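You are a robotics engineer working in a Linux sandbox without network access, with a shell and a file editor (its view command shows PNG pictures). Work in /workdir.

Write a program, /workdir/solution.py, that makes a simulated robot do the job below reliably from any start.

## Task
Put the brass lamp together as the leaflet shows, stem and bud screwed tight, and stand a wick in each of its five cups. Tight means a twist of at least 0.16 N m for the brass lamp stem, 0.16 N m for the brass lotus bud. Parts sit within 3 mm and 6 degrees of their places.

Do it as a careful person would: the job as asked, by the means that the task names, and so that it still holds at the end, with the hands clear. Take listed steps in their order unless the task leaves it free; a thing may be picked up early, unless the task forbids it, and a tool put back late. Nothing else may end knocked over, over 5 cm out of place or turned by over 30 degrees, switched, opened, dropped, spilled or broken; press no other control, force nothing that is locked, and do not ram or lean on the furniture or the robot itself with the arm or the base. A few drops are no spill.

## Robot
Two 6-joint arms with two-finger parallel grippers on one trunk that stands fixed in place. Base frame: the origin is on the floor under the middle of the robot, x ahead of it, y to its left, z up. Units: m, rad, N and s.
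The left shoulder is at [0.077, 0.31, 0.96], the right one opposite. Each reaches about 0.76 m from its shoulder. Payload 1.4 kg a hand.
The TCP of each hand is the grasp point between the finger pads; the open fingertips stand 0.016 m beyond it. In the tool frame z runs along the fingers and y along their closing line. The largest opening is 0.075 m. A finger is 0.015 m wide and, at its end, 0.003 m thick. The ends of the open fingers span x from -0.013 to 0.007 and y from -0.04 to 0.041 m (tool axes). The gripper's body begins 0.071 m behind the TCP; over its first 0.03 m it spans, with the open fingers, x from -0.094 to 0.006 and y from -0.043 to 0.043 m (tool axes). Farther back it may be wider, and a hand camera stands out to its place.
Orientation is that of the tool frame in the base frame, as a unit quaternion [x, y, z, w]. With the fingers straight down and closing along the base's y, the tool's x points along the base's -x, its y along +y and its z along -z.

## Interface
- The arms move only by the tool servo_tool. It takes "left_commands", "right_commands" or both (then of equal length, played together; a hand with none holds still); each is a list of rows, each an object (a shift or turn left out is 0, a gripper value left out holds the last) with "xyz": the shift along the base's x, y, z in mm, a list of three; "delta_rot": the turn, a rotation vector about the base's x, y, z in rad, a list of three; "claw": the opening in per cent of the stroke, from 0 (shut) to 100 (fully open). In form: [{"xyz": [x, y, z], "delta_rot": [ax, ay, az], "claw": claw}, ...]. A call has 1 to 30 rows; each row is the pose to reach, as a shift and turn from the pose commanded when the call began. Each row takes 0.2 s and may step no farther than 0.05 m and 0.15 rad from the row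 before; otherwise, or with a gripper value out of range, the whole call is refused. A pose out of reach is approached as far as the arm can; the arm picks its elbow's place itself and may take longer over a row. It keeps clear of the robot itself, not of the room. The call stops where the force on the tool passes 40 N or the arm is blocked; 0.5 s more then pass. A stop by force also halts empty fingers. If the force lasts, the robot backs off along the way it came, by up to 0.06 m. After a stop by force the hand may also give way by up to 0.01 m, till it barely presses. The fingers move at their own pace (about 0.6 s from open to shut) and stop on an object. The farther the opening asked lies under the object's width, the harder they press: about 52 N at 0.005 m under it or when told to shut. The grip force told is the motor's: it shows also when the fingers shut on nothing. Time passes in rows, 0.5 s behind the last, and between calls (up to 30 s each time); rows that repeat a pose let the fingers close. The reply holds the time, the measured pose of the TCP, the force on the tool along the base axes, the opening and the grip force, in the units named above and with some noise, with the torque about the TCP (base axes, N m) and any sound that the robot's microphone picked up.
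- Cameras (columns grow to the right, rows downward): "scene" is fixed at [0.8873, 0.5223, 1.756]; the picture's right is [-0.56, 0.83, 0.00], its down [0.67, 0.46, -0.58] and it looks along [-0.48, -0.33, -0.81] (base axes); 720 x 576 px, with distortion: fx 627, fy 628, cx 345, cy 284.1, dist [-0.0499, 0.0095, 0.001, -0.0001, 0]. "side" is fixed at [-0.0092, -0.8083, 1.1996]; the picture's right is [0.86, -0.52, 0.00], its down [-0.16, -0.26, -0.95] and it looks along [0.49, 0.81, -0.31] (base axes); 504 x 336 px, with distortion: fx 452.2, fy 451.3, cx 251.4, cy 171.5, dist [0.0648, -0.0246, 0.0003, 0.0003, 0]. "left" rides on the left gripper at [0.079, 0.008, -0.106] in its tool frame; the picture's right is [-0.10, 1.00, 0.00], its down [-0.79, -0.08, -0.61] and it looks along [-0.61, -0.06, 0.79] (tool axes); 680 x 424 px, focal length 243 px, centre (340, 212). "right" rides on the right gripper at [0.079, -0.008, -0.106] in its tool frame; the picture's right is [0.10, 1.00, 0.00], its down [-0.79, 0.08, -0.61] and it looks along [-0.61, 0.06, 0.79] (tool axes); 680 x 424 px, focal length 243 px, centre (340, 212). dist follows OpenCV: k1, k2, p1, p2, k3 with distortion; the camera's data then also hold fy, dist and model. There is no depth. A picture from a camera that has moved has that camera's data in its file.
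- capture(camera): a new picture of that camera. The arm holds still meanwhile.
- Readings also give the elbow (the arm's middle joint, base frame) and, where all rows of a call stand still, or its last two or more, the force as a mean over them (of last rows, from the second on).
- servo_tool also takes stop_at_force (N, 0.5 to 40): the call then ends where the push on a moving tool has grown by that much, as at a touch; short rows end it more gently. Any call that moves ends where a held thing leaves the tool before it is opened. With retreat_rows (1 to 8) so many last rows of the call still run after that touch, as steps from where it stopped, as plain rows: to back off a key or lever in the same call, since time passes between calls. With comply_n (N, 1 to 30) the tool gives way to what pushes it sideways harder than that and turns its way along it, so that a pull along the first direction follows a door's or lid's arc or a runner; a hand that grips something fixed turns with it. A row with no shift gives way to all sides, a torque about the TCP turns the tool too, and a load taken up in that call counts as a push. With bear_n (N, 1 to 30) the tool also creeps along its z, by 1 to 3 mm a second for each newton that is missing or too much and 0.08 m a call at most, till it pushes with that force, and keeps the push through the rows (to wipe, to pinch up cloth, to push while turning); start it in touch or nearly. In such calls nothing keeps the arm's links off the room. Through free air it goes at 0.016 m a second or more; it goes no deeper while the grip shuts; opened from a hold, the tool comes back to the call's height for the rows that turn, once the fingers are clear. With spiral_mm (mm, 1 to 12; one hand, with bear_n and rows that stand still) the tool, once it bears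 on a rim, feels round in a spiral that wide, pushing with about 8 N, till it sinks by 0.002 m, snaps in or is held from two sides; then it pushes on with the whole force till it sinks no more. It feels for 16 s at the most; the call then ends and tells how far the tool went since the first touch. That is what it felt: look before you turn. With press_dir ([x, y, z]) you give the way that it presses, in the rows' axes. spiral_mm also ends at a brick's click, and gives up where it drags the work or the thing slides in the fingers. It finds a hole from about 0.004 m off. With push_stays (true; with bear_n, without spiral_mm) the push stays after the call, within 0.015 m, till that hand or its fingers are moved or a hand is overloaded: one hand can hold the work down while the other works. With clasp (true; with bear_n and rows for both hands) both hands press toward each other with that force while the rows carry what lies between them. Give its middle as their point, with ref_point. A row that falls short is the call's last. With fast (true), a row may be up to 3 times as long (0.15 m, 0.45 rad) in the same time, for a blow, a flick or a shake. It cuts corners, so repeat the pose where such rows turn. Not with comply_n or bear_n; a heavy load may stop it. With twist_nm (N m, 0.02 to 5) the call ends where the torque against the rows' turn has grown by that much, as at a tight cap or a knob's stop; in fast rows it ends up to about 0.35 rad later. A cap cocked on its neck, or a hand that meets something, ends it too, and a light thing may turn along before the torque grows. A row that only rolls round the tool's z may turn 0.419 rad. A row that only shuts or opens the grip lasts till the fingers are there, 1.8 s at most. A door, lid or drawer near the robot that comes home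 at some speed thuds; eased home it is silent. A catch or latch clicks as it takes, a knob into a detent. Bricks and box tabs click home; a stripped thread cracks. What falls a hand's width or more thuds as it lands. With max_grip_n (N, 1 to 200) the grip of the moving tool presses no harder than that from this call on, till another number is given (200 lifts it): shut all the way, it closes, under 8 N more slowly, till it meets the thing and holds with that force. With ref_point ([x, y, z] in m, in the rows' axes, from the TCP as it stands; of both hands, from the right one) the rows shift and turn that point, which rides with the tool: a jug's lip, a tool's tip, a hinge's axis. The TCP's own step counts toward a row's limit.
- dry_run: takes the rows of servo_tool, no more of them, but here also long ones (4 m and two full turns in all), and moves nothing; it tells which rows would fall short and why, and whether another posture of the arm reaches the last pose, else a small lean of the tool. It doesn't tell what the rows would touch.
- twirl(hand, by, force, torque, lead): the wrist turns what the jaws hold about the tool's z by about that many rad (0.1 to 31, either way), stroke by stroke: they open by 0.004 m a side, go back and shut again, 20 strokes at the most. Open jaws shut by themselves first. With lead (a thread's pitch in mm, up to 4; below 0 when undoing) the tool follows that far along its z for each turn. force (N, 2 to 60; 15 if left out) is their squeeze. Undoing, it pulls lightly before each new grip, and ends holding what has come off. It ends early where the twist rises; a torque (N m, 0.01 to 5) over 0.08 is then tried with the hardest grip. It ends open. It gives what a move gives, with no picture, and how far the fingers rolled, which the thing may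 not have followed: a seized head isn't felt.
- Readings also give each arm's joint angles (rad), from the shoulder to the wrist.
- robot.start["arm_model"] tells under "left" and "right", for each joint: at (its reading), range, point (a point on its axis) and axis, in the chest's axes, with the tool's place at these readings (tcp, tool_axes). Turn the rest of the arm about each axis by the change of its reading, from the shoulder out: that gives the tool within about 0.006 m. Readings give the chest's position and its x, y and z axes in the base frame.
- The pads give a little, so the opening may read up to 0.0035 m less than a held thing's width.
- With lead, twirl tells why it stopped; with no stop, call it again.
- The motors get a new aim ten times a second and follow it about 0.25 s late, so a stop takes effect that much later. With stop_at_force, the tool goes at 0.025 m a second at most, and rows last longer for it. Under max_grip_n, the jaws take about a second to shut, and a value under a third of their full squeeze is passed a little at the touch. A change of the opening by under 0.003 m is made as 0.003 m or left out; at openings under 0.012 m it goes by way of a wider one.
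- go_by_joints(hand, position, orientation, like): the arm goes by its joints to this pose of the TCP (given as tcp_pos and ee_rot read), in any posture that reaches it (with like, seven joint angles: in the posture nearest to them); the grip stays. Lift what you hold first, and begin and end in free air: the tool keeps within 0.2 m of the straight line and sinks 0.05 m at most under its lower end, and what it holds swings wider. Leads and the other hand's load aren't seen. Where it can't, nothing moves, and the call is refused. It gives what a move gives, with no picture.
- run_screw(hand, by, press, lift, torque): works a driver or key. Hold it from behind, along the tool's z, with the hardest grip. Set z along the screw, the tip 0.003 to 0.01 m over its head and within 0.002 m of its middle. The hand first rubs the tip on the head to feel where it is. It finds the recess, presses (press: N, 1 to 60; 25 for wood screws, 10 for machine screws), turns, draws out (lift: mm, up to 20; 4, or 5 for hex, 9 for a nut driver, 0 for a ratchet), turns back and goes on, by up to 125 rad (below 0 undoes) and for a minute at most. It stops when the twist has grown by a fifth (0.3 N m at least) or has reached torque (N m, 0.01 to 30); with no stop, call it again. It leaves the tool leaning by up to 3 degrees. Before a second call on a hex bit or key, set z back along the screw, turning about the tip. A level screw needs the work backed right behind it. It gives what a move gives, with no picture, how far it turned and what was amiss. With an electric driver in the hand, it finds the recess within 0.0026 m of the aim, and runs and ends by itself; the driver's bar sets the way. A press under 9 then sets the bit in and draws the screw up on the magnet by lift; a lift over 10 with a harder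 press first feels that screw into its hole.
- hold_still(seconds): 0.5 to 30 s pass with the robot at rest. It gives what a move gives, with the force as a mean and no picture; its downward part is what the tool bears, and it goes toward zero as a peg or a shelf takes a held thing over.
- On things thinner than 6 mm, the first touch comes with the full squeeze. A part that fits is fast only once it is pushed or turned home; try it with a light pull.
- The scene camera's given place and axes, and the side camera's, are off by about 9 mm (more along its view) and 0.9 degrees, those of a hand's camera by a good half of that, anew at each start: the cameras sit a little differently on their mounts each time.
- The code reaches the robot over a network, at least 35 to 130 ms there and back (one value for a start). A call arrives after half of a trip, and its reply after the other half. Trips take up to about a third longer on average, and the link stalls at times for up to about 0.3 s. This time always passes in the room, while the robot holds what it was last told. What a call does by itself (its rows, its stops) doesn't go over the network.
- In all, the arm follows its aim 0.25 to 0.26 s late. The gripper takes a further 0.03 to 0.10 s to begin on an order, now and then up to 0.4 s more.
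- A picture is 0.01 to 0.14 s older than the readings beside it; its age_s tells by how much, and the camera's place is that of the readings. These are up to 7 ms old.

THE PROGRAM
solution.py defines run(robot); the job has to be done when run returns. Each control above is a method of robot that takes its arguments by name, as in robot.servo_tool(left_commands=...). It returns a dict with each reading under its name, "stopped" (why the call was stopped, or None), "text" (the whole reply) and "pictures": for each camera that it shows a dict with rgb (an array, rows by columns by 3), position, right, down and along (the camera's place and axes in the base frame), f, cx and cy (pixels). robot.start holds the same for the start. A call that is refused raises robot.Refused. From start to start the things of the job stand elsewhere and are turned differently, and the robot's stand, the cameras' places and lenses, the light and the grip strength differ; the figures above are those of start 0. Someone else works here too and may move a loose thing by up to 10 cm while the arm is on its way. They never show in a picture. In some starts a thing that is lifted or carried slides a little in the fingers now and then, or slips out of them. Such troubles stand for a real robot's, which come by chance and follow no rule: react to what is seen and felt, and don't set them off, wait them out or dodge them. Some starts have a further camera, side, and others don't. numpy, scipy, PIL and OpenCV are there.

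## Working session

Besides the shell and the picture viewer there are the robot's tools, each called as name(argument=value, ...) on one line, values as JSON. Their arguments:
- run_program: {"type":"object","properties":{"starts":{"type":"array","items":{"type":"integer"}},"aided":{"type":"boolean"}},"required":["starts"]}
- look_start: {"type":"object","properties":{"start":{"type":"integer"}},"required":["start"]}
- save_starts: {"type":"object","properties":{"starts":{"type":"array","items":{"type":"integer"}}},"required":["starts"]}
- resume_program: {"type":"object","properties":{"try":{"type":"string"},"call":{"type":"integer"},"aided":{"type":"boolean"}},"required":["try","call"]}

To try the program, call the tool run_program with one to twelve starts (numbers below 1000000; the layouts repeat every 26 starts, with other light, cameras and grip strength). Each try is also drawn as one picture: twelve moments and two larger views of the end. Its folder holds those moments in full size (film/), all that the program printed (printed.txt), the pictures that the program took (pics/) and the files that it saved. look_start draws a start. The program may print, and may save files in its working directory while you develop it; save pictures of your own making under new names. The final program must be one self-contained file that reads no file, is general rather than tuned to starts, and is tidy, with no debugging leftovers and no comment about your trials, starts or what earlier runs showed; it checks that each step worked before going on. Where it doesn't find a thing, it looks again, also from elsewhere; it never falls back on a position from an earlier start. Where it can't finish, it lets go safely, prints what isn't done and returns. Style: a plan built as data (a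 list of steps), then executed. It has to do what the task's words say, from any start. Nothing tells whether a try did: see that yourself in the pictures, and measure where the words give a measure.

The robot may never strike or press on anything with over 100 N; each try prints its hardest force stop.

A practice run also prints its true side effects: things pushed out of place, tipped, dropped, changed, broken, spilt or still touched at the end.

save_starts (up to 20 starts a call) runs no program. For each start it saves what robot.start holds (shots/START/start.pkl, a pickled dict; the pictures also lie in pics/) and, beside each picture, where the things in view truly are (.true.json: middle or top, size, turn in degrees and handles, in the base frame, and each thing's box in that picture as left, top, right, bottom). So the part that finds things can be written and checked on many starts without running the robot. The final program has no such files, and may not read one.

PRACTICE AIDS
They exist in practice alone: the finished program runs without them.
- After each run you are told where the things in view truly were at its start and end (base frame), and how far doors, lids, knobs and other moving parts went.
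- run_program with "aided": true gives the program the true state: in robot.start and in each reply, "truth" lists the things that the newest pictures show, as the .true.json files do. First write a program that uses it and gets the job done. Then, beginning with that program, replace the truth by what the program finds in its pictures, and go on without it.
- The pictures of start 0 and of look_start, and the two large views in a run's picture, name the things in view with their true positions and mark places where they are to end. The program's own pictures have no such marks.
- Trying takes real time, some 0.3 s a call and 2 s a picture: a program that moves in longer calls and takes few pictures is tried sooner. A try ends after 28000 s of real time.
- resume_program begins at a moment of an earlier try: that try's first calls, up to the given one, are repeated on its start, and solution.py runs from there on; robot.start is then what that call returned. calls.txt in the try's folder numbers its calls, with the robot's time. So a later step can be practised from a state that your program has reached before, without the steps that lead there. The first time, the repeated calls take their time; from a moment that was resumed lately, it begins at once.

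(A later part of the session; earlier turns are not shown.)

```bash
cd /workdir; sed -n 170,420p layouts.txt | grep -v -e switch -e dial -e sponge; python3 -c "
import pickle,cv2,numpy as np
d=pickle.load(open(f'shots/0/start.pkl','rb')); print(d.keys())
for k in range(5):
    ims=[]
    for s in range(k*6,k*6+6):
        if s<26:
            d=pickle.load(open(f'shots/{s}/start.pkl','rb'))
            im=d['pictures']['scene']['rgb'][:,:,::-1].copy()
            im=cv2.resize(im,(640,512))
            cv2.putText(im,str(s),(10,30),0,1,(0,0,255),2)
        else: im=np.zeros((512,640,3),np.uint8)
        ims.append(im)
    cv2.imwrite(f'v/scenes{k}.png',np.vstack([np.hstack(ims[:3]),np.hstack(ims[3:])]))
"
```

```text
== 11 [0.0297, -0.0125, 1.4822] True
   brass drip dish        (0.504, -0.066, 0.771) [0.12, 0.12, 0.014] -90.0 0 [0.764, 0.778]
   brass lamp foot        (0.472, 0.157, 0.784) [0.116, 0.116, 0.068] -148.0 0 [0.75, 0.818]
   brass lamp stem        (0.535, -0.266, 0.827) [0.027, 0.027, 0.127] -90.0 0 [0.764, 0.891]
   brass lotus bud        (0.417, -0.273, 0.777) [0.027, 0.027, 0.053] 98.0 90 [0.761, 0.793]
   cotton wick            (0.321, -0.167, 0.757) [0.015, 0.015, 0.031] 91.0 91 [0.747, 0.766]
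   cotton wick            (0.352, -0.303, 0.779) [0.015, 0.015, 0.031] 13.0 0 [0.764, 0.795]
   cotton wick            (0.408, -0.095, 0.779) [0.015, 0.015, 0.031] 114.0 0 [0.764, 0.795]
   cotton wick            (0.492, -0.29, 0.779) [0.015, 0.015, 0.031] 146.0 0 [0.764, 0.795]
   cotton wick            (0.577, -0.204, 0.779) [0.015, 0.015, 0.031] 162.0 0 [0.764, 0.795]
   five-cup lamp ring     (0.465, -0.186, 0.772) [0.114, 0.111, 0.016] -90.0 0 [0.764, 0.78]
   lamp parts board       (0.465, -0.151, 0.762) [0.31, 0.23, 0.025] -90.0 0 [0.75, 0.775]
== 12 [1.4092, 0.8274, 1.667] True
   brass drip dish        (0.582, -0.044, 0.771) [0.12, 0.12, 0.014] 90.0 0 [0.764, 0.778]
   brass lamp foot        (0.533, 0.133, 0.784) [0.116, 0.116, 0.068] 172.0 0 [0.75, 0.818]
   brass lamp stem        (0.575, -0.26, 0.827) [0.027, 0.027, 0.127] -90.0 0 [0.764, 0.891]
   brass lotus bud        (0.386, -0.253, 0.777) [0.027, 0.027, 0.053] 75.0 90 [0.761, 0.793]
   cotton wick            (0.361, -0.122, 0.756) [0.015, 0.015, 0.031] 74.0 99 [0.744, 0.768]
   cotton wick            (0.377, -0.013, 0.766) [0.015, 0.015, 0.031] 11.0 0 [0.75, 0.781]
   cotton wick            (0.475, -0.097, 0.779) [0.015, 0.015, 0.031] 89.0 0 [0.764, 0.795]
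   cotton wick            (0.61, -0.212, 0.779) [0.015, 0.015, 0.031] -3.0 0 [0.764, 0.795]
   cotton wick            (0.615, -0.265, 0.779) [0.015, 0.015, 0.031] -164.0 0 [0.764, 0.795]
   five-cup lamp ring     (0.48, -0.273, 0.772) [0.114, 0.111, 0.016] 80.0 0 [0.764, 0.78]
   lamp leaflet           (0.497, 0.454, 0.883) [0.42, 0.193, 0.265] -94.0 0 [0.75, 1.015]
== 13 [1.3042, -0.9768, 2.1238] True
   brass drip dish        (0.496, -0.044, 0.771) [0.12, 0.12, 0.014] -92.0 0 [0.764, 0.778]
   brass lamp foot        (0.431, 0.124, 0.784) [0.116, 0.116, 0.068] 21.0 0 [0.75, 0.818]
   brass lamp stem        (0.517, -0.245, 0.827) [0.027, 0.027, 0.127] -92.0 0 [0.764, 0.891]
   brass lotus bud        (0.429, -0.319, 0.763) [0.027, 0.027, 0.053] -83.0 87 [0.743, 0.784]
   cotton wick            (0.309, -0.146, 0.756) [0.015, 0.015, 0.031] -99.0 94 [0.746, 0.767]
   cotton wick            (0.358, -0.197, 0.779) [0.015, 0.015, 0.031] -20.0 0 [0.764, 0.795]
   cotton wick            (0.373, -0.038, 0.779) [0.015, 0.015, 0.031] -76.0 0 [0.764, 0.795]
   cotton wick            (0.405, -0.032, 0.779) [0.015, 0.015, 0.031] 26.0 0 [0.764, 0.795]
   cotton wick            (0.547, -0.182, 0.779) [0.015, 0.015, 0.031] -168.0 0 [0.764, 0.795]
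   five-cup lamp ring     (0.451, -0.162, 0.772) [0.114, 0.111, 0.016] -92.0 0 [0.764, 0.78]
   lamp parts board       (0.452, -0.127, 0.762) [0.31, 0.23, 0.025] -92.0 0 [0.75, 0.775]
   yellow sari doll       (0.692, 0.001, 0.841) [0.085, 0.075, 0.17] 90.0 0 [0.756, 0.926]
== 14 [0.9247, -0.2217, 1.7724] True
   brass drip dish        (0.548, 0.085, 0.771) [0.12, 0.12, 0.014] -88.0 0 [0.764, 0.778]
   brass lamp foot        (0.534, 0.289, 0.784) [0.116, 0.116, 0.068] 163.0 0 [0.75, 0.818]
   brass lamp stem        (0.586, -0.114, 0.827) [0.027, 0.027, 0.127] -88.0 0 [0.764, 0.891]
   brass lotus bud        (0.43, -0.141, 0.777) [0.027, 0.027, 0.053] 45.0 90 [0.761, 0.793]
   cotton wick            (0.416, 0.068, 0.779) [0.015, 0.015, 0.031] -8.0 0 [0.764, 0.795]
   cotton wick            (0.449, 0.085, 0.779) [0.015, 0.015, 0.031] 56.0 0 [0.764, 0.795]
   cotton wick            (0.451, 0.14, 0.779) [0.015, 0.015, 0.031] 62.0 0 [0.764, 0.795]
   cotton wick            (0.558, 0.173, 0.766) [0.015, 0.015, 0.031] -70.0 0 [0.75, 0.781]
   cotton wick            (0.648, -0.015, 0.762) [0.015, 0.015, 0.031] 97.0 94 [0.752, 0.773]
   five-cup lamp ring     (0.513, -0.037, 0.772) [0.114, 0.111, 0.016] -88.0 0 [0.764, 0.78]
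   lamp parts board       (0.511, -0.002, 0.762) [0.31, 0.23, 0.025] -88.0 0 [0.75, 0.775]
== 15 [1.0493, 0.728, 1.6649] True
   brass drip dish        (0.528, 0.022, 0.771) [0.12, 0.12, 0.014] -167.0 0 [0.764, 0.778]
   brass lamp foot        (0.557, 0.216, 0.784) [0.116, 0.116, 0.068] 31.0 0 [0.75, 0.818]
   brass lamp stem        (0.575, -0.21, 0.827) [0.027, 0.027, 0.127] -90.0 0 [0.764, 0.891]
   brass lotus bud        (0.407, -0.172, 0.777) [0.027, 0.027, 0.053] -83.0 90 [0.761, 0.793]
   cotton wick            (0.38, -0.085, 0.766) [0.015, 0.015, 0.031] 41.0 0 [0.75, 0.781]
   cotton wick            (0.402, -0.128, 0.779) [0.015, 0.015, 0.031] 161.0 0 [0.764, 0.795]
   cotton wick            (0.411, 0.0, 0.779) [0.015, 0.015, 0.031] 67.0 0 [0.764, 0.795]
   cotton wick            (0.44, -0.227, 0.779) [0.015, 0.015, 0.031] 179.0 0 [0.764, 0.795]
   cotton wick            (0.626, -0.093, 0.769) [0.015, 0.015, 0.031] 92.0 26 [0.751, 0.786]
   five-cup lamp ring     (0.505, -0.13, 0.772) [0.114, 0.111, 0.016] -90.0 0 [0.764, 0.78]
   lamp parts board       (0.505, -0.095, 0.762) [0.31, 0.23, 0.025] -90.0 0 [0.75, 0.775]
== 16 [1.0368, -0.7907, 1.5631] True
   brass drip dish        (0.422, 0.015, 0.771) [0.12, 0.12, 0.014] -79.0 0 [0.764, 0.778]
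   brass lamp foot        (0.394, 0.179, 0.784) [0.116, 0.116, 0.068] -13.0 0 [0.75, 0.818]
   brass lamp stem        (0.475, -0.213, 0.827) [0.027, 0.027, 0.127] -89.0 0 [0.764, 0.891]
   brass lotus bud        (0.331, -0.243, 0.777) [0.027, 0.027, 0.053] -94.0 90 [0.761, 0.793]
   cotton wick            (0.262, -0.072, 0.756) [0.015, 0.015, 0.031] -104.0 94 [0.746, 0.767]
   cotton wick            (0.277, -0.143, 0.766) [0.015, 0.015, 0.031] 111.0 0 [0.75, 0.781]
   cotton wick            (0.386, -0.278, 0.757) [0.015, 0.015, 0.031] 173.0 91 [0.746, 0.767]
   cotton wick            (0.512, -0.128, 0.779) [0.015, 0.015, 0.031] 29.0 0 [0.764, 0.795]
   cotton wick            (0.525, 0.013, 0.766) [0.015, 0.015, 0.031] 73.0 0 [0.75, 0.781]
   five-cup lamp ring     (0.404, -0.135, 0.772) [0.114, 0.111, 0.016] -89.0 0 [0.764, 0.78]
   lamp parts board       (0.402, -0.1, 0.762) [0.31, 0.23, 0.025] -89.0 0 [0.75, 0.775]
   small potted plant     (0.623, -0.164, 0.825) [0.225, 0.105, 0.138] -90.0 0 [0.756, 0.894]
   yellow sari doll       (0.642, 0.051, 0.841) [0.085, 0.075, 0.17] 90.0 0 [0.756, 0.926]
== 17 [1.0882, -0.5446, 1.6012] True
   brass drip dish        (0.472, 0.105, 0.771) [0.12, 0.12, 0.014] 175.0 0 [0.764, 0.778]
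   brass lamp foot        (0.518, 0.326, 0.784) [0.116, 0.116, 0.068] 170.0 0 [0.75, 0.818]
   brass lamp stem        (0.515, -0.126, 0.827) [0.027, 0.027, 0.127] -94.0 0 [0.764, 0.891]
   brass lotus bud        (0.408, 0.165, 0.763) [0.027, 0.027, 0.053] 62.0 96 [0.742, 0.783]
   cotton wick            (0.312, -0.119, 0.756) [0.015, 0.015, 0.031] -97.0 94 [0.746, 0.767]
   cotton wick            (0.373, -0.027, 0.779) [0.015, 0.015, 0.031] 133.0 0 [0.764, 0.795]
   cotton wick            (0.392, -0.189, 0.756) [0.015, 0.015, 0.031] 21.0 94 [0.746, 0.767]
   cotton wick            (0.475, -0.133, 0.779) [0.015, 0.015, 0.031] 35.0 0 [0.764, 0.795]
   cotton wick            (0.583, -0.108, 0.763) [0.015, 0.015, 0.031] -101.0 60 [0.747, 0.778]
   five-cup lamp ring     (0.451, -0.042, 0.772) [0.114, 0.111, 0.016] -94.0 0 [0.764, 0.78]
   lamp parts board       (0.453, -0.007, 0.762) [0.31, 0.23, 0.025] -94.0 0 [0.75, 0.775]
== 18 [1.1272, -0.5906, 1.7545] True
   brass drip dish        (0.445, -0.06, 0.771) [0.12, 0.12, 0.014] -90.0 0 [0.764, 0.778]
   brass lamp foot        (0.466, 0.106, 0.784) [0.116, 0.116, 0.068] 100.0 0 [0.75, 0.818]
   brass lamp stem        (0.475, -0.26, 0.827) [0.027, 0.027, 0.127] -90.0 0 [0.764, 0.891]
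   brass lotus bud        (0.542, -0.244, 0.769) [0.027, 0.027, 0.053] 65.0 87 [0.749, 0.79]
   cotton wick            (0.264, -0.002, 0.756) [0.015, 0.015, 0.031] -91.0 94 [0.746, 0.767]
   cotton wick            (0.353, 0.022, 0.766) [0.015, 0.015, 0.031] 141.0 0 [0.75, 0.781]
   cotton wick            (0.435, -0.283, 0.779) [0.015, 0.015, 0.031] 51.0 0 [0.764, 0.795]
   cotton wick            (0.518, -0.202, 0.779) [0.015, 0.015, 0.031] 136.0 0 [0.764, 0.795]
   cotton wick            (0.525, -0.105, 0.768) [0.015, 0.015, 0.031] -80.0 31 [0.75, 0.786]
   five-cup lamp ring     (0.405, -0.18, 0.772) [0.114, 0.111, 0.016] -90.0 0 [0.764, 0.78]
   lamp parts board       (0.405, -0.145, 0.762) [0.31, 0.23, 0.025] -90.0 0 [0.75, 0.775]
   small potted plant     (0.623, -0.214, 0.825) [0.225, 0.105, 0.138] -90.0 0 [0.756, 0.894]
   yellow sari doll       (0.642, 0.001, 0.841) [0.085, 0.075, 0.17] 90.0 0 [0.756, 0.926]
== 19 [0.9617, 0.8606, 1.64] True
   brass drip dish        (0.445, 0.04, 0.771) [0.12, 0.12, 0.014] -90.0 0 [0.764, 0.778]
   brass lamp foot        (0.429, 0.234, 0.784) [0.116, 0.116, 0.068] 115.0 0 [0.75, 0.818]
   brass lamp stem        (0.475, -0.16, 0.827) [0.027, 0.027, 0.127] -90.0 0 [0.764, 0.891]
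   brass lotus bud        (0.452, -0.255, 0.763) [0.027, 0.027, 0.053] 95.0 96 [0.742, 0.783]
   cotton wick            (0.264, 0.064, 0.757) [0.015, 0.015, 0.031] 83.0 91 [0.746, 0.767]
   cotton wick            (0.291, 0.038, 0.779) [0.015, 0.015, 0.031] -55.0 0 [0.764, 0.795]
   cotton wick            (0.411, -0.178, 0.779) [0.015, 0.015, 0.031] 141.0 0 [0.764, 0.795]
   cotton wick            (0.493, -0.058, 0.779) [0.015, 0.015, 0.031] 125.0 0 [0.764, 0.795]
   cotton wick            (0.525, -0.128, 0.769) [0.015, 0.015, 0.031] 61.0 22 [0.751, 0.787]
   five-cup lamp ring     (0.406, -0.08, 0.772) [0.114, 0.111, 0.016] -90.0 0 [0.764, 0.78]
   lamp parts board       (0.405, -0.045, 0.762) [0.31, 0.23, 0.025] -90.0 0 [0.75, 0.775]
   yellow sari doll       (0.642, 0.101, 0.841) [0.085, 0.075, 0.17] 90.0 0 [0.756, 0.926]
== 20 [1.1545, -0.6965, 1.6957] True
   brass drip dish        (0.491, -0.093, 0.771) [0.12, 0.12, 0.014] -85.0 0 [0.764, 0.778]
   brass lamp foot        (0.522, 0.095, 0.784) [0.116, 0.116, 0.068] -61.0 0 [0.75, 0.818]
   brass lamp stem        (0.537, -0.29, 0.827) [0.027, 0.027, 0.127] -85.0 0 [0.764, 0.891]
   brass lotus bud        (0.55, -0.235, 0.777) [0.027, 0.027, 0.053] 77.0 90 [0.761, 0.793]
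   cotton wick            (0.346, -0.206, 0.779) [0.015, 0.015, 0.031] -55.0 0 [0.764, 0.795]
   cotton wick            (0.378, -0.066, 0.779) [0.015, 0.015, 0.031] 136.0 0 [0.764, 0.795]
   cotton wick            (0.392, -0.322, 0.779) [0.015, 0.015, 0.031] 43.0 0 [0.764, 0.795]
   cotton wick            (0.531, -0.339, 0.766) [0.015, 0.015, 0.031] -142.0 0 [0.75, 0.781]
   cotton wick            (0.594, -0.189, 0.763) [0.015, 0.015, 0.031] -97.0 91 [0.752, 0.774]
   five-cup lamp ring     (0.461, -0.215, 0.772) [0.114, 0.111, 0.016] -85.0 0 [0.764, 0.78]
   lamp leaflet           (0.464, 0.436, 0.883) [0.42, 0.193, 0.265] -92.0 0 [0.75, 1.015]
   lamp parts board       (0.458, -0.181, 0.762) [0.31, 0.23, 0.025] -85.0 0 [0.75, 0.775]
   small potted plant     (0.673, -0.264, 0.825) [0.225, 0.105, 0.138] -90.0 0 [0.756, 0.894]
   yellow sari doll       (0.692, -0.049, 0.841) [0.085, 0.075, 0.17] 90.0 0 [0.756, 0.926]
== 21 [1.1437, 0.6169, 1.6028] True
   brass drip dish        (0.485, -0.036, 0.771) [0.12, 0.12, 0.014] -93.0 0 [0.764, 0.778]
   brass lamp foot        (0.489, 0.165, 0.784) [0.116, 0.116, 0.068] -112.0 0 [0.75, 0.818]
   brass lamp stem        (0.525, -0.26, 0.827) [0.027, 0.027, 0.127] -90.0 0 [0.764, 0.891]
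   brass lotus bud        (0.572, -0.246, 0.777) [0.027, 0.027, 0.053] -106.0 90 [0.761, 0.793]
   cotton wick            (0.314, -0.132, 0.756) [0.015, 0.015, 0.031] -99.0 94 [0.746, 0.767]
   cotton wick            (0.35, -0.038, 0.779) [0.015, 0.015, 0.031] 8.0 0 [0.764, 0.795]
   cotton wick            (0.485, -0.292, 0.779) [0.015, 0.015, 0.031] -83.0 0 [0.764, 0.795]
   cotton wick            (0.535, -0.176, 0.779) [0.015, 0.015, 0.031] -58.0 0 [0.764, 0.795]
   cotton wick            (0.557, -0.308, 0.766) [0.015, 0.015, 0.031] -153.0 0 [0.75, 0.781]
   five-cup lamp ring     (0.455, -0.18, 0.772) [0.114, 0.111, 0.016] -90.0 0 [0.764, 0.78]
   lamp parts board       (0.455, -0.145, 0.762) [0.31, 0.23, 0.025] -90.0 0 [0.75, 0.775]
   yellow sari doll       (0.692, 0.001, 0.841) [0.085, 0.075, 0.17] 90.0 0 [0.756, 0.926]
== 22 [1.1203, 0.6485, 1.618] True
   brass drip dish        (0.595, -0.06, 0.771) [0.12, 0.12, 0.014] -90.0 0 [0.764, 0.778]
   brass lamp foot        (0.543, 0.135, 0.784) [0.116, 0.116, 0.068] 132.0 0 [0.75, 0.818]
   brass lamp stem        (0.625, -0.26, 0.827) [0.027, 0.027, 0.127] -90.0 0 [0.764, 0.891]
   brass lotus bud        (0.597, -0.327, 0.763) [0.027, 0.027, 0.053] 157.0 90 [0.747, 0.779]
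   cotton wick            (0.446, -0.238, 0.779) [0.015, 0.015, 0.031] 129.0 0 [0.764, 0.795]
   cotton wick            (0.446, -0.003, 0.779) [0.015, 0.015, 0.031] 157.0 0 [0.764, 0.795]
   cotton wick            (0.501, -0.324, 0.757) [0.015, 0.015, 0.031] 179.0 91 [0.747, 0.766]
   cotton wick            (0.534, -0.262, 0.779) [0.015, 0.015, 0.031] 134.0 0 [0.764, 0.795]
   cotton wick            (0.575, 0.023, 0.766) [0.015, 0.015, 0.031] -92.0 0 [0.75, 0.781]
   five-cup lamp ring     (0.555, -0.18, 0.772) [0.114, 0.111, 0.016] -90.0 0 [0.764, 0.78]
   lamp leaflet           (0.528, 0.483, 0.883) [0.42, 0.193, 0.265] -90.0 0 [0.75, 1.015]
== 23 [1.0304, -0.7166, 1.6972] True
   brass drip dish        (0.433, -0.023, 0.771) [0.12, 0.12, 0.014] 6.0 0 [0.764, 0.778]
   brass lamp foot        (0.389, 0.142, 0.784) [0.116, 0.116, 0.068] 95.0 0 [0.75, 0.818]
   brass lamp stem        (0.485, -0.259, 0.827) [0.027, 0.027, 0.127] -87.0 0 [0.764, 0.891]
   brass lotus bud        (0.505, -0.131, 0.777) [0.027, 0.027, 0.053] 94.0 90 [0.761, 0.793]
   cotton wick            (0.279, -0.219, 0.757) [0.015, 0.015, 0.031] 87.0 91 [0.747, 0.766]
   cotton wick            (0.295, 0.009, 0.766) [0.015, 0.015, 0.031] 73.0 0 [0.75, 0.781]
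   cotton wick            (0.311, -0.16, 0.779) [0.015, 0.015, 0.031] -49.0 0 [0.764, 0.795]
   cotton wick            (0.328, -0.305, 0.779) [0.015, 0.015, 0.031] -113.0 0 [0.764, 0.795]
   cotton wick            (0.345, -0.106, 0.779) [0.015, 0.015, 0.031] 8.0 0 [0.764, 0.795]
   five-cup lamp ring     (0.411, -0.183, 0.772) [0.114, 0.111, 0.016] -87.0 0 [0.764, 0.78]
   lamp parts board       (0.409, -0.148, 0.762) [0.31, 0.23, 0.025] -87.0 0 [0.75, 0.775]
   small potted plant     (0.623, -0.214, 0.825) [0.225, 0.105, 0.138] -90.0 0 [0.756, 0.894]
   yellow sari doll       (0.642, 0.001, 0.841) [0.085, 0.075, 0.17] 90.0 0 [0.756, 0.926]
== 24 [0.4705, -0.6047, 1.6679] True
   brass drip dish        (0.499, -0.001, 0.771) [0.12, 0.12, 0.014] -90.0 0 [0.764, 0.778]
   brass lamp foot        (0.459, 0.173, 0.784) [0.116, 0.116, 0.068] 67.0 0 [0.75, 0.818]
   brass lamp stem        (0.529, -0.201, 0.827) [0.027, 0.027, 0.127] -90.0 0 [0.764, 0.891]
   brass lotus bud        (0.468, -0.233, 0.777) [0.027, 0.027, 0.053] -168.0 90 [0.761, 0.793]
   cotton wick            (0.334, -0.167, 0.766) [0.015, 0.015, 0.031] 81.0 0 [0.75, 0.781]
   cotton wick            (0.389, 0.061, 0.779) [0.015, 0.015, 0.031] 65.0 0 [0.764, 0.795]
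   cotton wick            (0.396, -0.269, 0.756) [0.015, 0.015, 0.031] 172.0 99 [0.744, 0.768]
   cotton wick            (0.535, -0.249, 0.766) [0.015, 0.015, 0.031] 48.0 0 [0.75, 0.781]
   cotton wick            (0.604, -0.207, 0.762) [0.015, 0.015, 0.031] 93.0 94 [0.752, 0.773]
   five-cup lamp ring     (0.46, -0.121, 0.772) [0.114, 0.111, 0.016] -90.0 0 [0.764, 0.78]
   lamp parts board       (0.459, -0.086, 0.762) [0.31, 0.23, 0.025] -90.0 0 [0.75, 0.775]
== 25 [0.9841, -0.3664, 1.5145] True
   brass drip dish        (0.43, 0.042, 0.771) [0.12, 0.12, 0.014] -85.0 0 [0.764, 0.778]
   brass lamp foot        (0.477, 0.276, 0.784) [0.116, 0.116, 0.068] -100.0 0 [0.75, 0.818]
   brass lamp stem        (0.477, -0.155, 0.827) [0.027, 0.027, 0.127] -85.0 0 [0.764, 0.891]
   brass lotus bud        (0.303, -0.137, 0.777) [0.027, 0.027, 0.053] 136.0 90 [0.761, 0.793]
   clay dancer figurine   (0.591, 0.437, 0.823) [0.045, 0.073, 0.135] 2.0 0 [0.756, 0.891]
   cotton wick            (0.257, 0.0, 0.756) [0.015, 0.015, 0.031] -102.0 94 [0.746, 0.767]
   cotton wick            (0.297, -0.188, 0.779) [0.015, 0.015, 0.031] 73.0 0 [0.764, 0.795]
   cotton wick            (0.332, 0.093, 0.779) [0.015, 0.015, 0.031] -40.0 0 [0.764, 0.795]
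   cotton wick            (0.337, -0.233, 0.756) [0.015, 0.015, 0.031] -174.0 94 [0.746, 0.767]
   cotton wick            (0.492, -0.053, 0.779) [0.015, 0.015, 0.031] -123.0 0 [0.764, 0.795]
   five-cup lamp ring     (0.401, -0.081, 0.772) [0.114, 0.111, 0.016] -85.0 0 [0.764, 0.78]
   lamp parts board       (0.397, -0.046, 0.762) [0.31, 0.23, 0.025] -85.0 0 [0.75, 0.775]
   small potted plant     (0.623, -0.114, 0.825) [0.225, 0.105, 0.138] -90.0 0 [0.756, 0.894]
   yellow sari doll       (0.642, 0.101, 0.841) [0.085, 0.075, 0.17] 90.0 0 [0.756, 0.926]
dict_keys(['stopped', 'text', 'time', 'left_tcp_pos', 'left_ee_rot', 'left_ft_force', 'left_moment', 'left_grip_width', 'left_grip_force', 'left_joint angles', 'left_elbow', 'right_tcp_pos', 'right_ee_rot', 'right_ft_force', 'right_moment', 'right_grip_width', 'right_grip_force', 'right_joint angles', 'right_elbow', 'chest position', 'chest axes', 'pictures', 'arm_model'])
```

View /workdir/v/scenes0.png

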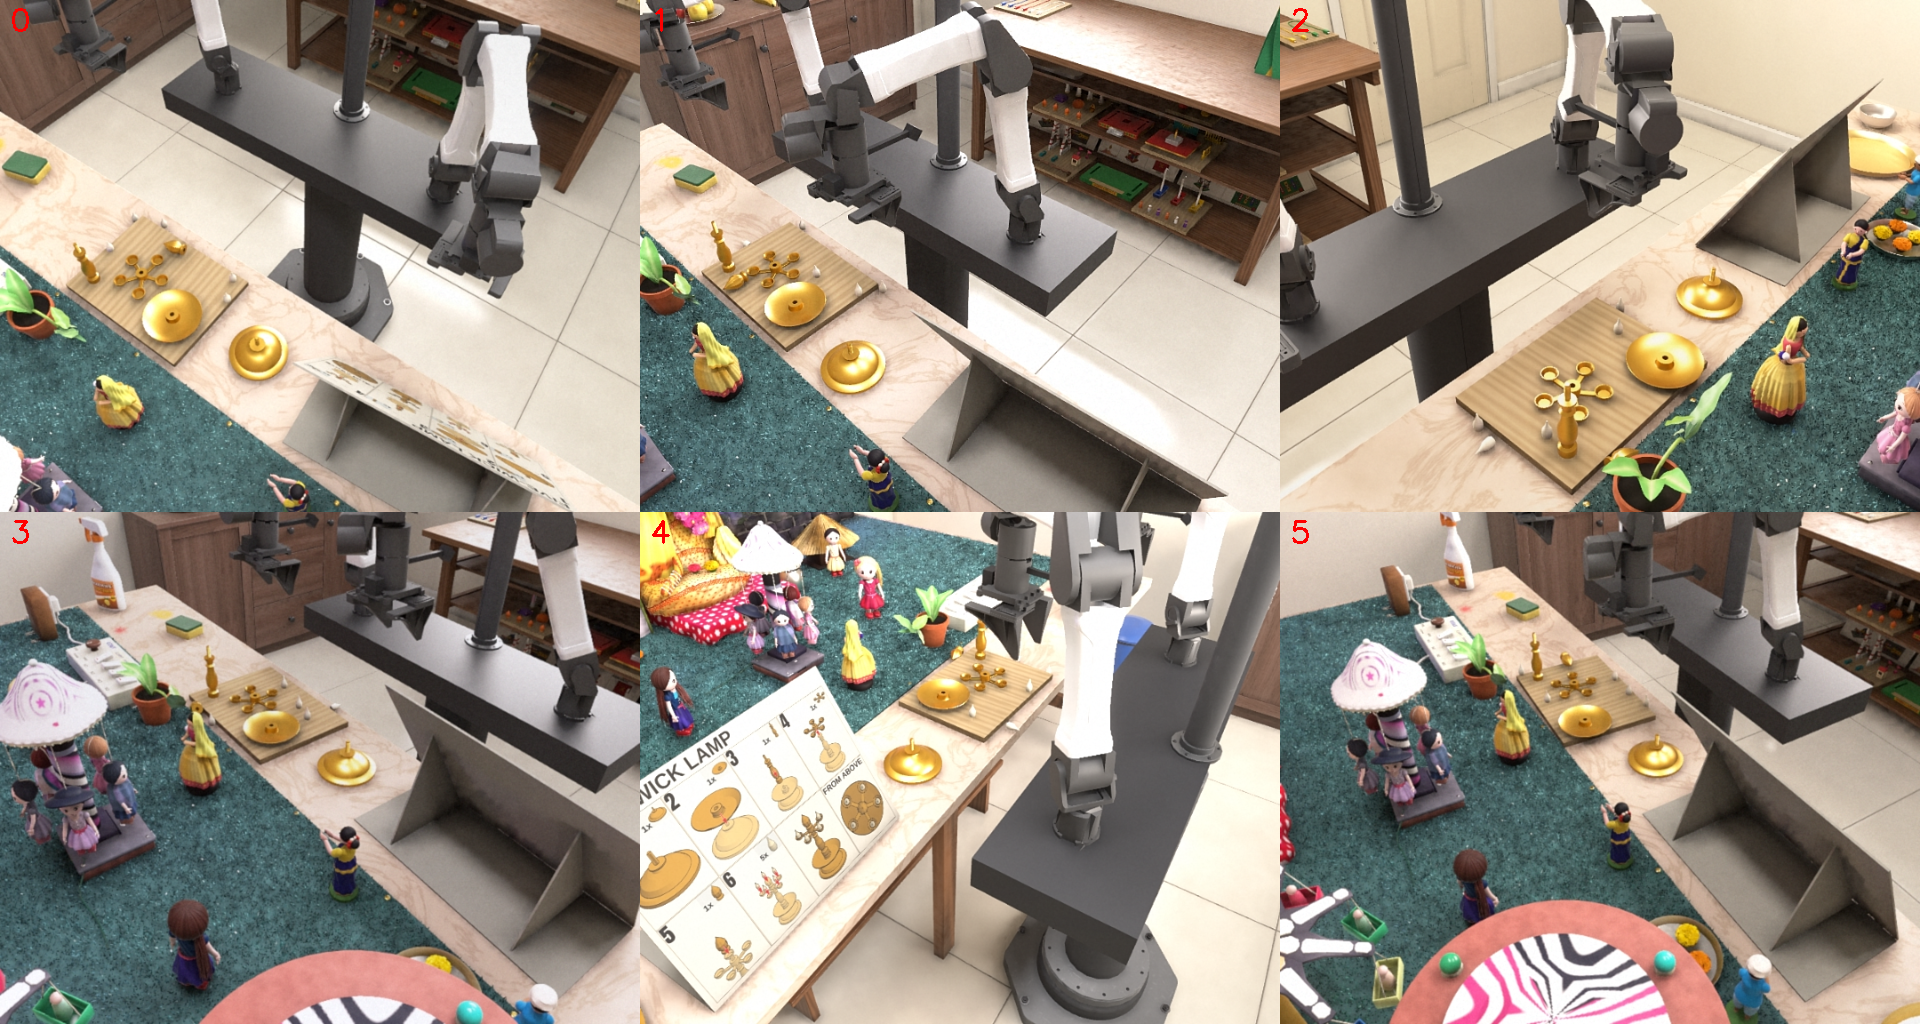

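```bash
cd /workdir; python3 -c "
import pickle,cv2,numpy as np
for s in range(26):
    d=pickle.load(open(f'shots/{s}/start.pkl','rb'))
    print(s,list(d['pictures']),d['left_tcp_pos'],d['left_ee_rot'],d['right_tcp_pos'],d['right_ee_rot'],d['chest position'],d['chest axes'][0], d['pictures']['left']['f'],d['pictures']['right']['f'],d['pictures']['left']['rgb'].shape,d['pictures']['scene']['f'])
d=pickle.load(open(f'shots/4/start.pkl','rb'))
im=d['pictures']['scene']['rgb'][:,:,::-1]
cv2.imwrite('v/a.png',cv2.resize(im[170:570,0:320],None,fx=3,fy=3,interpolation=cv2.INTER_CUBIC))
"
```

```text
0 ['scene', 'right', 'left', 'side'] [0.2733, 0.4467, 0.9741] [-0.002, 1.0, 0.005, 0.001] [0.2526, -0.476, 0.974] [0.002, 1.0, -0.004, 0.001] [-0.0, 0.0, 0.96] [1.0, -0.0002, 0.0] 243.1 243.1 (424, 680, 3) 627.0
1 ['scene', 'right', 'left', 'side'] [0.3019, 0.1462, 0.9755] [0.001, 1.0, 0.002, 0.004] [0.2823, -0.4322, 1.0014] [0.001, 1.0, -0.005, -0.003] [-0.0001, 0.0, 0.96] [1.0, -0.0002, 0.0] 243.1 243.1 (424, 680, 3) 626.8
2 ['scene', 'right', 'left', 'side'] [0.3171, 0.0999, 0.977] [0.002, 1.0, -0.004, 0.0] [0.2567, -0.4698, 0.975] [0.002, 1.0, -0.005, -0.001] [-0.0, 0.0001, 0.96] [1.0, -0.0002, 0.0] 243.1 243.1 (424, 680, 3) 762.0
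3 ['scene', 'right', 'left', 'side'] [0.2724, 0.0276, 1.0002] [0.003, 1.0, -0.001, 0.004] [0.3325, -0.2955, 0.9974] [-0.002, 1.0, 0.003, -0.006] [-0.0001, -0.0, 0.9602] [1.0, -0.0002, 0.0] 243.1 243.1 (424, 680, 3) 617.3
4 ['scene', 'right', 'left', 'side'] [0.2585, 0.0868, 1.0144] [0.002, 1.0, -0.004, 0.0] [0.2389, -0.4889, 0.9746] [0.001, 1.0, -0.004, 0.002] [-0.0, -0.0001, 0.96] [1.0, -0.0002, 0.0] 243.1 243.1 (424, 680, 3) 619.8
5 ['scene', 'right', 'left', 'side'] [0.3392, 0.2045, 0.9759] [0.0, 1.0, 0.003, 0.004] [0.2837, -0.4315, 0.9961] [0.003, 1.0, -0.006, 0.0] [0.0, 0.0001, 0.96] [1.0, -0.0002, 0.0] 243.1 243.1 (424, 680, 3) 618.6
6 ['scene', 'right', 'left', 'side'] [0.3166, 0.111, 0.9766] [0.001, 1.0, -0.001, 0.005] [0.2504, -0.4788, 0.9745] [0.002, 1.0, -0.005, 0.001] [0.0, 0.0001, 0.96] [1.0, -0.0002, 0.0] 243.1 243.1 (424, 680, 3) 758.5
7 ['scene', 'right', 'left', 'side'] [0.2938, 0.1577, 1.0267] [0.001, 1.0, -0.004, 0.0] [0.2727, -0.4527, 0.9741] [0.002, 1.0, -0.005, 0.0] [-0.0001, 0.0001, 0.96] [1.0, -0.0002, 0.0] 243.1 243.1 (424, 680, 3) 632.0
8 ['scene', 'right', 'left', 'side'] [0.3013, 0.145, 0.9757] [0.002, 1.0, 0.0, 0.002] [0.2532, -0.4738, 0.974] [0.001, 1.0, -0.006, -0.002] [0.0001, -0.0, 0.96] [1.0, -0.0002, 0.0] 243.1 243.1 (424, 680, 3) 650.8
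9 ['scene', 'right', 'left', 'side'] [0.266, 0.0591, 0.9764] [0.003, 1.0, -0.005, -0.001] [0.2117, -0.5092, 1.0077] [0.002, 1.0, -0.005, -0.001] [-0.0001, -0.0001, 0.96] [1.0, -0.0002, 0.0] 243.1 243.1 (424, 680, 3) 657.0
10 ['scene', 'right', 'left', 'side'] [0.2696, 0.046, 0.9766] [0.003, 1.0, 0.0, 0.004] [0.3355, -0.2066, 0.9763] [0.0, 1.0, 0.004, 0.002] [-0.0001, 0.0, 0.96] [1.0, -0.0002, 0.0] 243.1 243.1 (424, 680, 3) 591.3
11 ['scene', 'right', 'left', 'side'] [0.2676, 0.0479, 0.9757] [0.003, 1.0, 0.007, -0.002] [0.2279, -0.5007, 0.9753] [0.002, 1.0, -0.005, -0.003] [-0.0003, -0.0001, 0.9599] [1.0, -0.0002, 0.0] 243.1 243.1 (424, 680, 3) 385.9
12 ['scene', 'right', 'left', 'side'] [0.2816, 0.4357, 0.9759] [-0.003, 1.0, 0.007, 0.001] [0.2411, -0.4864, 0.9742] [0.001, 1.0, -0.006, -0.001] [0.0, -0.0, 0.9601] [1.0, -0.0002, 0.0] 243.1 243.1 (424, 680, 3) 762.0
13 ['scene', 'right', 'left', 'side'] [0.2707, 0.0451, 0.977] [0.003, 1.0, -0.001, 0.006] [0.2374, -0.4903, 0.9745] [0.001, 1.0, -0.005, 0.001] [0.0001, -0.0001, 0.96] [1.0, -0.0002, 0.0] 243.1 243.1 (424, 680, 3) 762.0
14 ['scene', 'right', 'left', 'side'] [0.2788, 0.1822, 1.0084] [0.001, 1.0, -0.005, 0.0] [0.2931, -0.4114, 0.9737] [0.002, 1.0, -0.004, -0.004] [0.0, 0.0, 0.9602] [1.0, -0.0002, 0.0] 243.1 243.1 (424, 680, 3) 736.6
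15 ['scene', 'right', 'left', 'side'] [0.2562, 0.091, 0.9993] [0.003, 1.0, -0.005, -0.001] [0.2499, -0.4788, 0.9748] [0.002, 1.0, -0.004, 0.003] [-0.0001, 0.0001, 0.96] [1.0, -0.0002, 0.0] 243.1 243.1 (424, 680, 3) 629.5
16 ['scene', 'right', 'left', 'side'] [0.2642, 0.0641, 1.0124] [0.004, 1.0, -0.006, -0.001] [0.293, -0.1586, 0.976] [-0.001, 1.0, 0.004, 0.0] [-0.0, 0.0, 0.9601] [1.0, -0.0002, 0.0] 243.1 243.1 (424, 680, 3) 762.0
17 ['scene', 'right', 'left', 'side'] [0.2847, 0.1761, 1.0205] [0.002, 1.0, 0.002, 0.003] [0.2779, -0.4464, 0.998] [0.002, 1.0, -0.007, -0.002] [-0.0, 0.0, 0.9601] [1.0, -0.0002, 0.0] 243.1 243.1 (424, 680, 3) 563.4
18 ['scene', 'right', 'left', 'side'] [0.2706, 0.0491, 0.9769] [0.002, 1.0, -0.003, 0.007] [0.3523, -0.2721, 0.9761] [-0.001, 1.0, 0.003, -0.001] [0.0, -0.0, 0.9599] [1.0, -0.0002, 0.0] 243.1 243.1 (424, 680, 3) 762.0
19 ['scene', 'right', 'left', 'side'] [0.3043, 0.1342, 0.9765] [0.003, 1.0, -0.003, 0.0] [0.2644, -0.4601, 0.9749] [0.001, 1.0, -0.005, -0.005] [0.0002, 0.0001, 0.96] [1.0, -0.0002, 0.0] 243.1 243.1 (424, 680, 3) 636.3
20 ['scene', 'right', 'left', 'side'] [0.2631, 0.0792, 0.9763] [0.003, 1.0, 0.001, 0.005] [0.3149, -0.2319, 0.9763] [-0.001, 1.0, 0.002, -0.008] [0.0002, -0.0001, 0.9601] [1.0, -0.0002, 0.0] 243.1 243.1 (424, 680, 3) 762.0
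21 ['scene', 'right', 'left', 'side'] [0.2702, 0.0482, 0.9769] [0.003, 1.0, -0.002, 0.005] [0.2284, -0.4971, 0.9981] [0.003, 1.0, -0.005, -0.002] [0.0002, -0.0, 0.96] [1.0, -0.0002, 0.0] 243.1 243.1 (424, 680, 3) 570.4
22 ['scene', 'right', 'left', 'side'] [0.2929, 0.4148, 0.9748] [-0.001, 1.0, 0.005, -0.002] [0.2203, -0.5, 1.0332] [0.001, 1.0, -0.007, 0.001] [0.0001, -0.0002, 0.96] [1.0, -0.0002, 0.0] 243.1 243.1 (424, 680, 3) 640.5
23 ['scene', 'right', 'left', 'side'] [0.2709, 0.0409, 0.9768] [0.003, 1.0, 0.0, 0.004] [0.3211, -0.229, 0.9762] [0.0, 1.0, 0.004, 0.003] [-0.0001, 0.0002, 0.9601] [1.0, -0.0002, 0.0] 243.1 243.1 (424, 680, 3) 762.0
24 ['scene', 'right', 'left', 'side'] [0.2626, 0.0775, 0.9762] [0.003, 1.0, 0.0, 0.004] [0.2533, -0.4738, 0.9736] [0.002, 1.0, -0.005, -0.001] [0.0002, 0.0001, 0.96] [1.0, -0.0002, 0.0] 243.1 243.1 (424, 680, 3) 609.7
25 ['scene', 'right', 'left', 'side'] [0.334, 0.2105, 0.9762] [0.001, 1.0, -0.001, 0.002] [0.3054, -0.1263, 0.9762] [-0.003, 1.0, -0.002, -0.008] [-0.0, -0.0001, 0.96] [1.0, -0.0002, 0.0] 243.1 243.1 (424, 680, 3) 649.0
```

View /workdir/v/a.png

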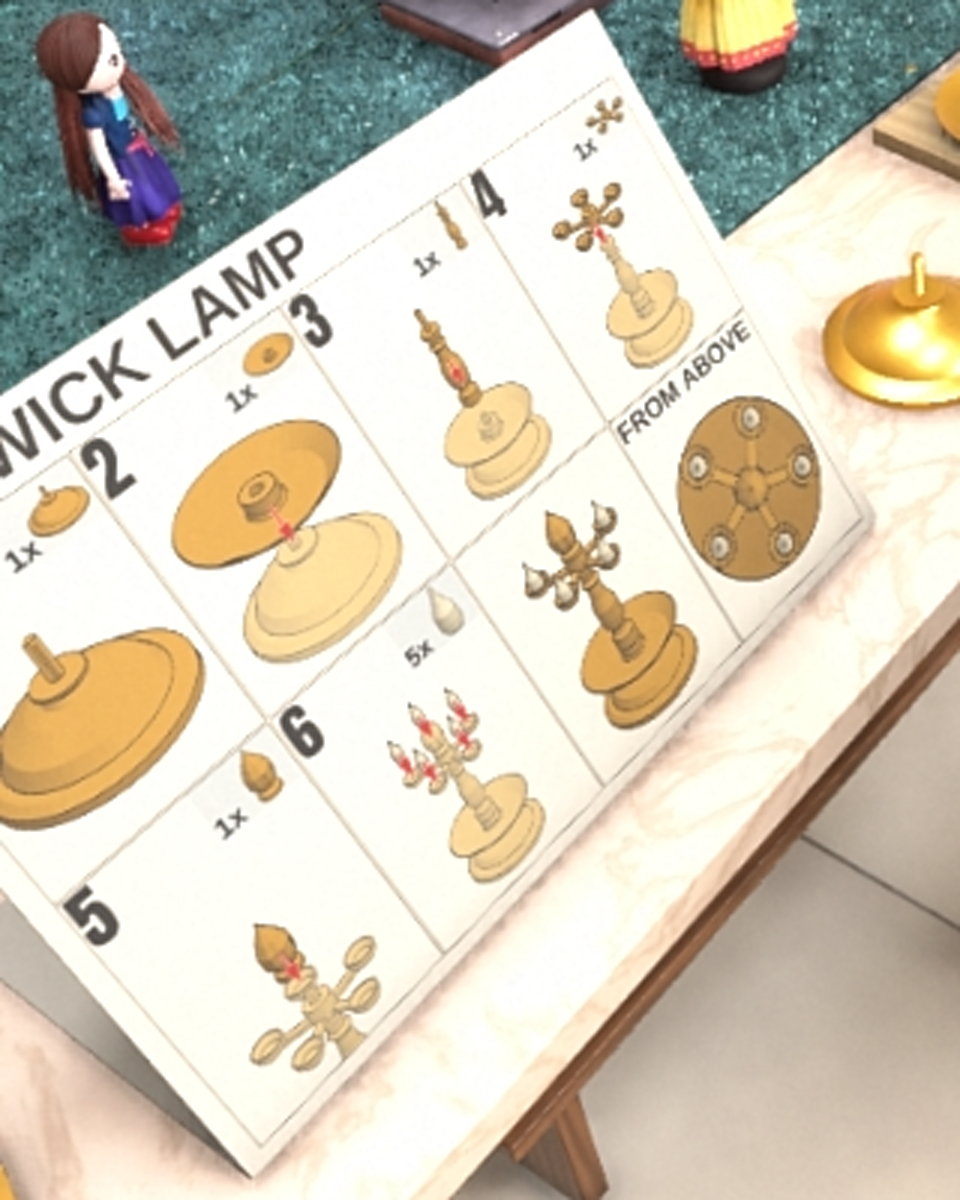

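```bash
cd /workdir; mkdir -p dev; cat > dev/kin.py <<'E'
import numpy as np,pickle
from scipy.spatial.transform import Rotation as Rot
class Kin:
    def __init__(s,m,chest=np.array([0,0,.96])):
        idx=[0,1,3,4,5,6]
        s.at=np.array(m['at'])[idx]; s.rng=np.array(m['range'])[idx]
        s.pt=np.array(m['point'])[idx]+chest; s.ax=np.array(m['axis'])[idx]
        s.ax/=np.linalg.norm(s.ax,axis=1)[:,None]
        s.p0=np.array(m['tcp'])+chest; s.R0=Rot.from_matrix(np.array(m['tool_axes']).T).as_matrix()
    def fk(s,q,full=False):
        R=np.eye(3);t=np.zeros(3);P=[];A=[]
        for i in range(6):
            P.append(R@s.pt[i]+t);A.append(R@s.ax[i])
            Ri=Rot.from_rotvec(s.ax[i]*(q[i]-s.at[i])).as_matrix()
            t=t+R@(s.pt[i]-Ri@s.pt[i]);R=R@Ri
        p=R@s.p0+t;Rt=R@s.R0
        if full: return p,Rt,np.array(P),np.array(A)
        return p,Rt
    def ik(s,p,R,q0=None):
        q=s.at.copy() if q0 is None else q0.copy()
        for it in range(60):
            pc,Rc,P,A=s.fk(q,True)
            e=np.r_[p-pc,0.2*Rot.from_matrix(R@Rc.T).as_rotvec()]
            if np.linalg.norm(e)<1e-5:break
            J=np.vstack([np.cross(A,pc-P).T,0.2*A.T])
            dq=np.linalg.solve(J.T@J+1e-4*np.eye(6),J.T@e)
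            dq*=min(1,0.4/np.abs(dq).max())
            q=np.clip(q+dq,s.rng[:,0],s.rng[:,1])
        return q,np.linalg.norm(e)
def ori(yaw,pitch,roll=0):
    D=np.diag([-1.,1,-1])
    return Rot.from_euler('z',yaw).as_matrix()@Rot.from_euler('y',-pitch).as_matrix()@D@Rot.from_euler('z',roll).as_matrix()
if __name__=='__main__':
    np.set_printoptions(precision=3,suppress=True)
    d=pickle.load(open('shots/0/start.pkl','rb'))
    k=Kin(d['arm_model']['left'])
    print(k.fk(np.array([0,0,np.pi/2,np.pi/2,np.pi/2,0]),True))
    for z in [.76,.85,.95,1.0,1.1]:
      for pit in [-45,-30,0,15,30,45,60,90]:
        ok=[]
        for r in np.arange(0.1,0.8,0.01):
            q,e=k.ik(np.array([.06+r,.3,z]),ori(0,np.radians(pit)))
            if e<1e-3: ok.append(r)
        print(z,pit,ok and (round(ok[0],2),round(ok[-1],2)))
E
python3 dev/kin.py
```

```text
(array([0.281, 0.3  , 1.044]), array([[-1.,  0., -0.],
       [ 0.,  1.,  0.],
       [ 0.,  0., -1.]]), array([[0.06 , 0.3  , 0.919],
       [0.08 , 0.3  , 0.96 ],
       [0.08 , 0.3  , 1.224],
       [0.325, 0.3  , 1.284],
       [0.364, 0.3  , 1.21 ],
       [0.325, 0.3  , 1.175]]), array([[ 0.,  0., -1.],
       [-0.,  1.,  0.],
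       [-0.,  1., -0.],
       [-0.,  1., -0.],
       [ 1.,  0., -0.],
       [ 0., -0.,  1.]]))
0.76 -45 (np.float64(0.1), np.float64(0.28))
0.76 -30 (np.float64(0.1), np.float64(0.35))
0.76 0 (np.float64(0.1), np.float64(0.49))
0.76 15 (np.float64(0.12), np.float64(0.55))
0.76 30 (np.float64(0.19), np.float64(0.61))
0.76 45 (np.float64(0.25), np.float64(0.67))
0.76 60 (np.float64(0.32), np.float64(0.72))
0.76 90 (np.float64(0.58), np.float64(0.75))
0.85 -45 (np.float64(0.1), np.float64(0.23))
0.85 -30 (np.float64(0.1), np.float64(0.31))
0.85 0 (np.float64(0.1), np.float64(0.47))
0.85 15 (np.float64(0.1), np.float64(0.53))
0.85 30 (np.float64(0.1), np.float64(0.6))
0.85 45 (np.float64(0.14), np.float64(0.66))
0.85 60 (np.float64(0.28), np.float64(0.72))
0.85 90 (np.float64(0.53), np.float64(0.77))
0.95 -45 []
0.95 -30 (np.float64(0.1), np.float64(0.17))
0.95 0 (np.float64(0.1), np.float64(0.41))
0.95 15 (np.float64(0.1), np.float64(0.5))
0.95 30 (np.float64(0.1), np.float64(0.57))
0.95 45 (np.float64(0.1), np.float64(0.63))
0.95 60 (np.float64(0.16), np.float64(0.7))
0.95 90 (np.float64(0.34), np.float64(0.77))
1.0 -45 []
1.0 -30 []
1.0 0 (np.float64(0.1), np.float64(0.35))
1.0 15 (np.float64(0.1), np.float64(0.46))
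1.0 30 (np.float64(0.1), np.float64(0.54))
1.0 45 (np.float64(0.1), np.float64(0.61))
1.0 60 (np.float64(0.11), np.float64(0.68))
1.0 90 (np.float64(0.24), np.float64(0.77))
1.1 -45 []
1.1 -30 []
1.1 0 []
1.1 15 []
1.1 30 (np.float64(0.12), np.float64(0.46))
1.1 45 (np.float64(0.1), np.float64(0.54))
1.1 60 (np.float64(0.1), np.float64(0.62))
1.1 90 (np.float64(0.18), np.float64(0.74))
```

```bash
cd /workdir; cat > solution.py <<'E'
import numpy as np, pickle, json
from scipy.spatial.transform import Rotation as Rot
np.set_printoptions(precision=4,suppress=True,linewidth=200)
def ori(yaw,pitch,roll=0):
    D=np.diag([-1.,1,-1])
    return Rot.from_euler('z',yaw).as_matrix()@Rot.from_euler('y',-pitch).as_matrix()@D@Rot.from_euler('z',roll).as_matrix()
class B:
    def __init__(s,robot): s.r=robot; s.last=robot.start; s.log=[robot.start]
    def pose(s,h): return np.array(s.last[h+'_tcp_pos']),Rot.from_quat(s.last[h+'_ee_rot']).as_matrix()
    def call(s,n,**k):
        o=getattr(s.r,n)(**k); s.log.append(o)
        if 'left_tcp_pos' in o: s.last=o
        return o
    def move(s,h,p,R,claw=None,**k):
        p0,R0=s.pose(h); d=np.array(p)-p0; w=Rot.from_matrix(R@R0.T).as_rotvec()
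        n=int(max(np.linalg.norm(d)/.03,np.linalg.norm(w)/.12))+1
        rows=[{'xyz':list(d*1000*(i+1)/n),'delta_rot':list(w*(i+1)/n)} for i in range(n)]
        if claw is not None:
            for r in rows:r['claw']=claw
        o=s.call('servo_tool',**{h+'_commands':rows},**k)
        p1,R1=s.pose(h)
        print('move',h,np.array(p),'err',(p1-p)*1000,np.degrees(Rot.from_matrix(R1@R.T).as_rotvec()),o['stopped'],o[h+'_ft_force'],list(o.get('pictures',{})))
        return o
def run(robot):
    b=B(robot)
    print(robot.start.keys()); print(robot.start['truth'])
    T={t['name']:np.array(t['centre']) for t in robot.start['truth']}
    def look(h,target,dist,yaw,pitch):
        R=ori(yaw,pitch)
        along=R@np.array([-.61,0,.79])
        cam=target-along*dist
        p=cam-R@np.array([.079,0,-.106])
        b.move(h,p,R); o=b.move(h,p,R)
        o=b.call('capture',camera=h)
        print(o['text'])
    look('left',T['brass lamp foot'],.3,-.3,0)
    look('left',T['brass lamp foot'],.2,-.3,0)
    look('left',T['brass lamp foot'],.19,-.3,.4)
    b.move('left',[.27,.35,.98],ori(0,0))
    b.move('right',[.3,-.3,.98],ori(0,0))
    look('right',T['five-cup lamp ring'],.33,.3,0)
    look('right',T['five-cup lamp ring'],.2,.3,0)
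    look('right',T['brass lotus bud'],.19,.3,0)
    look('right',T['brass drip dish'],.2,.6,0.2)
    b.move('right',[.3,-.2,.95],ori(0,0))
    look('right',T['brass lamp stem'],.22,.1,0.6)
    pickle.dump(b.log,open('log.pkl','wb'))
E
```

```text
(no output)
```

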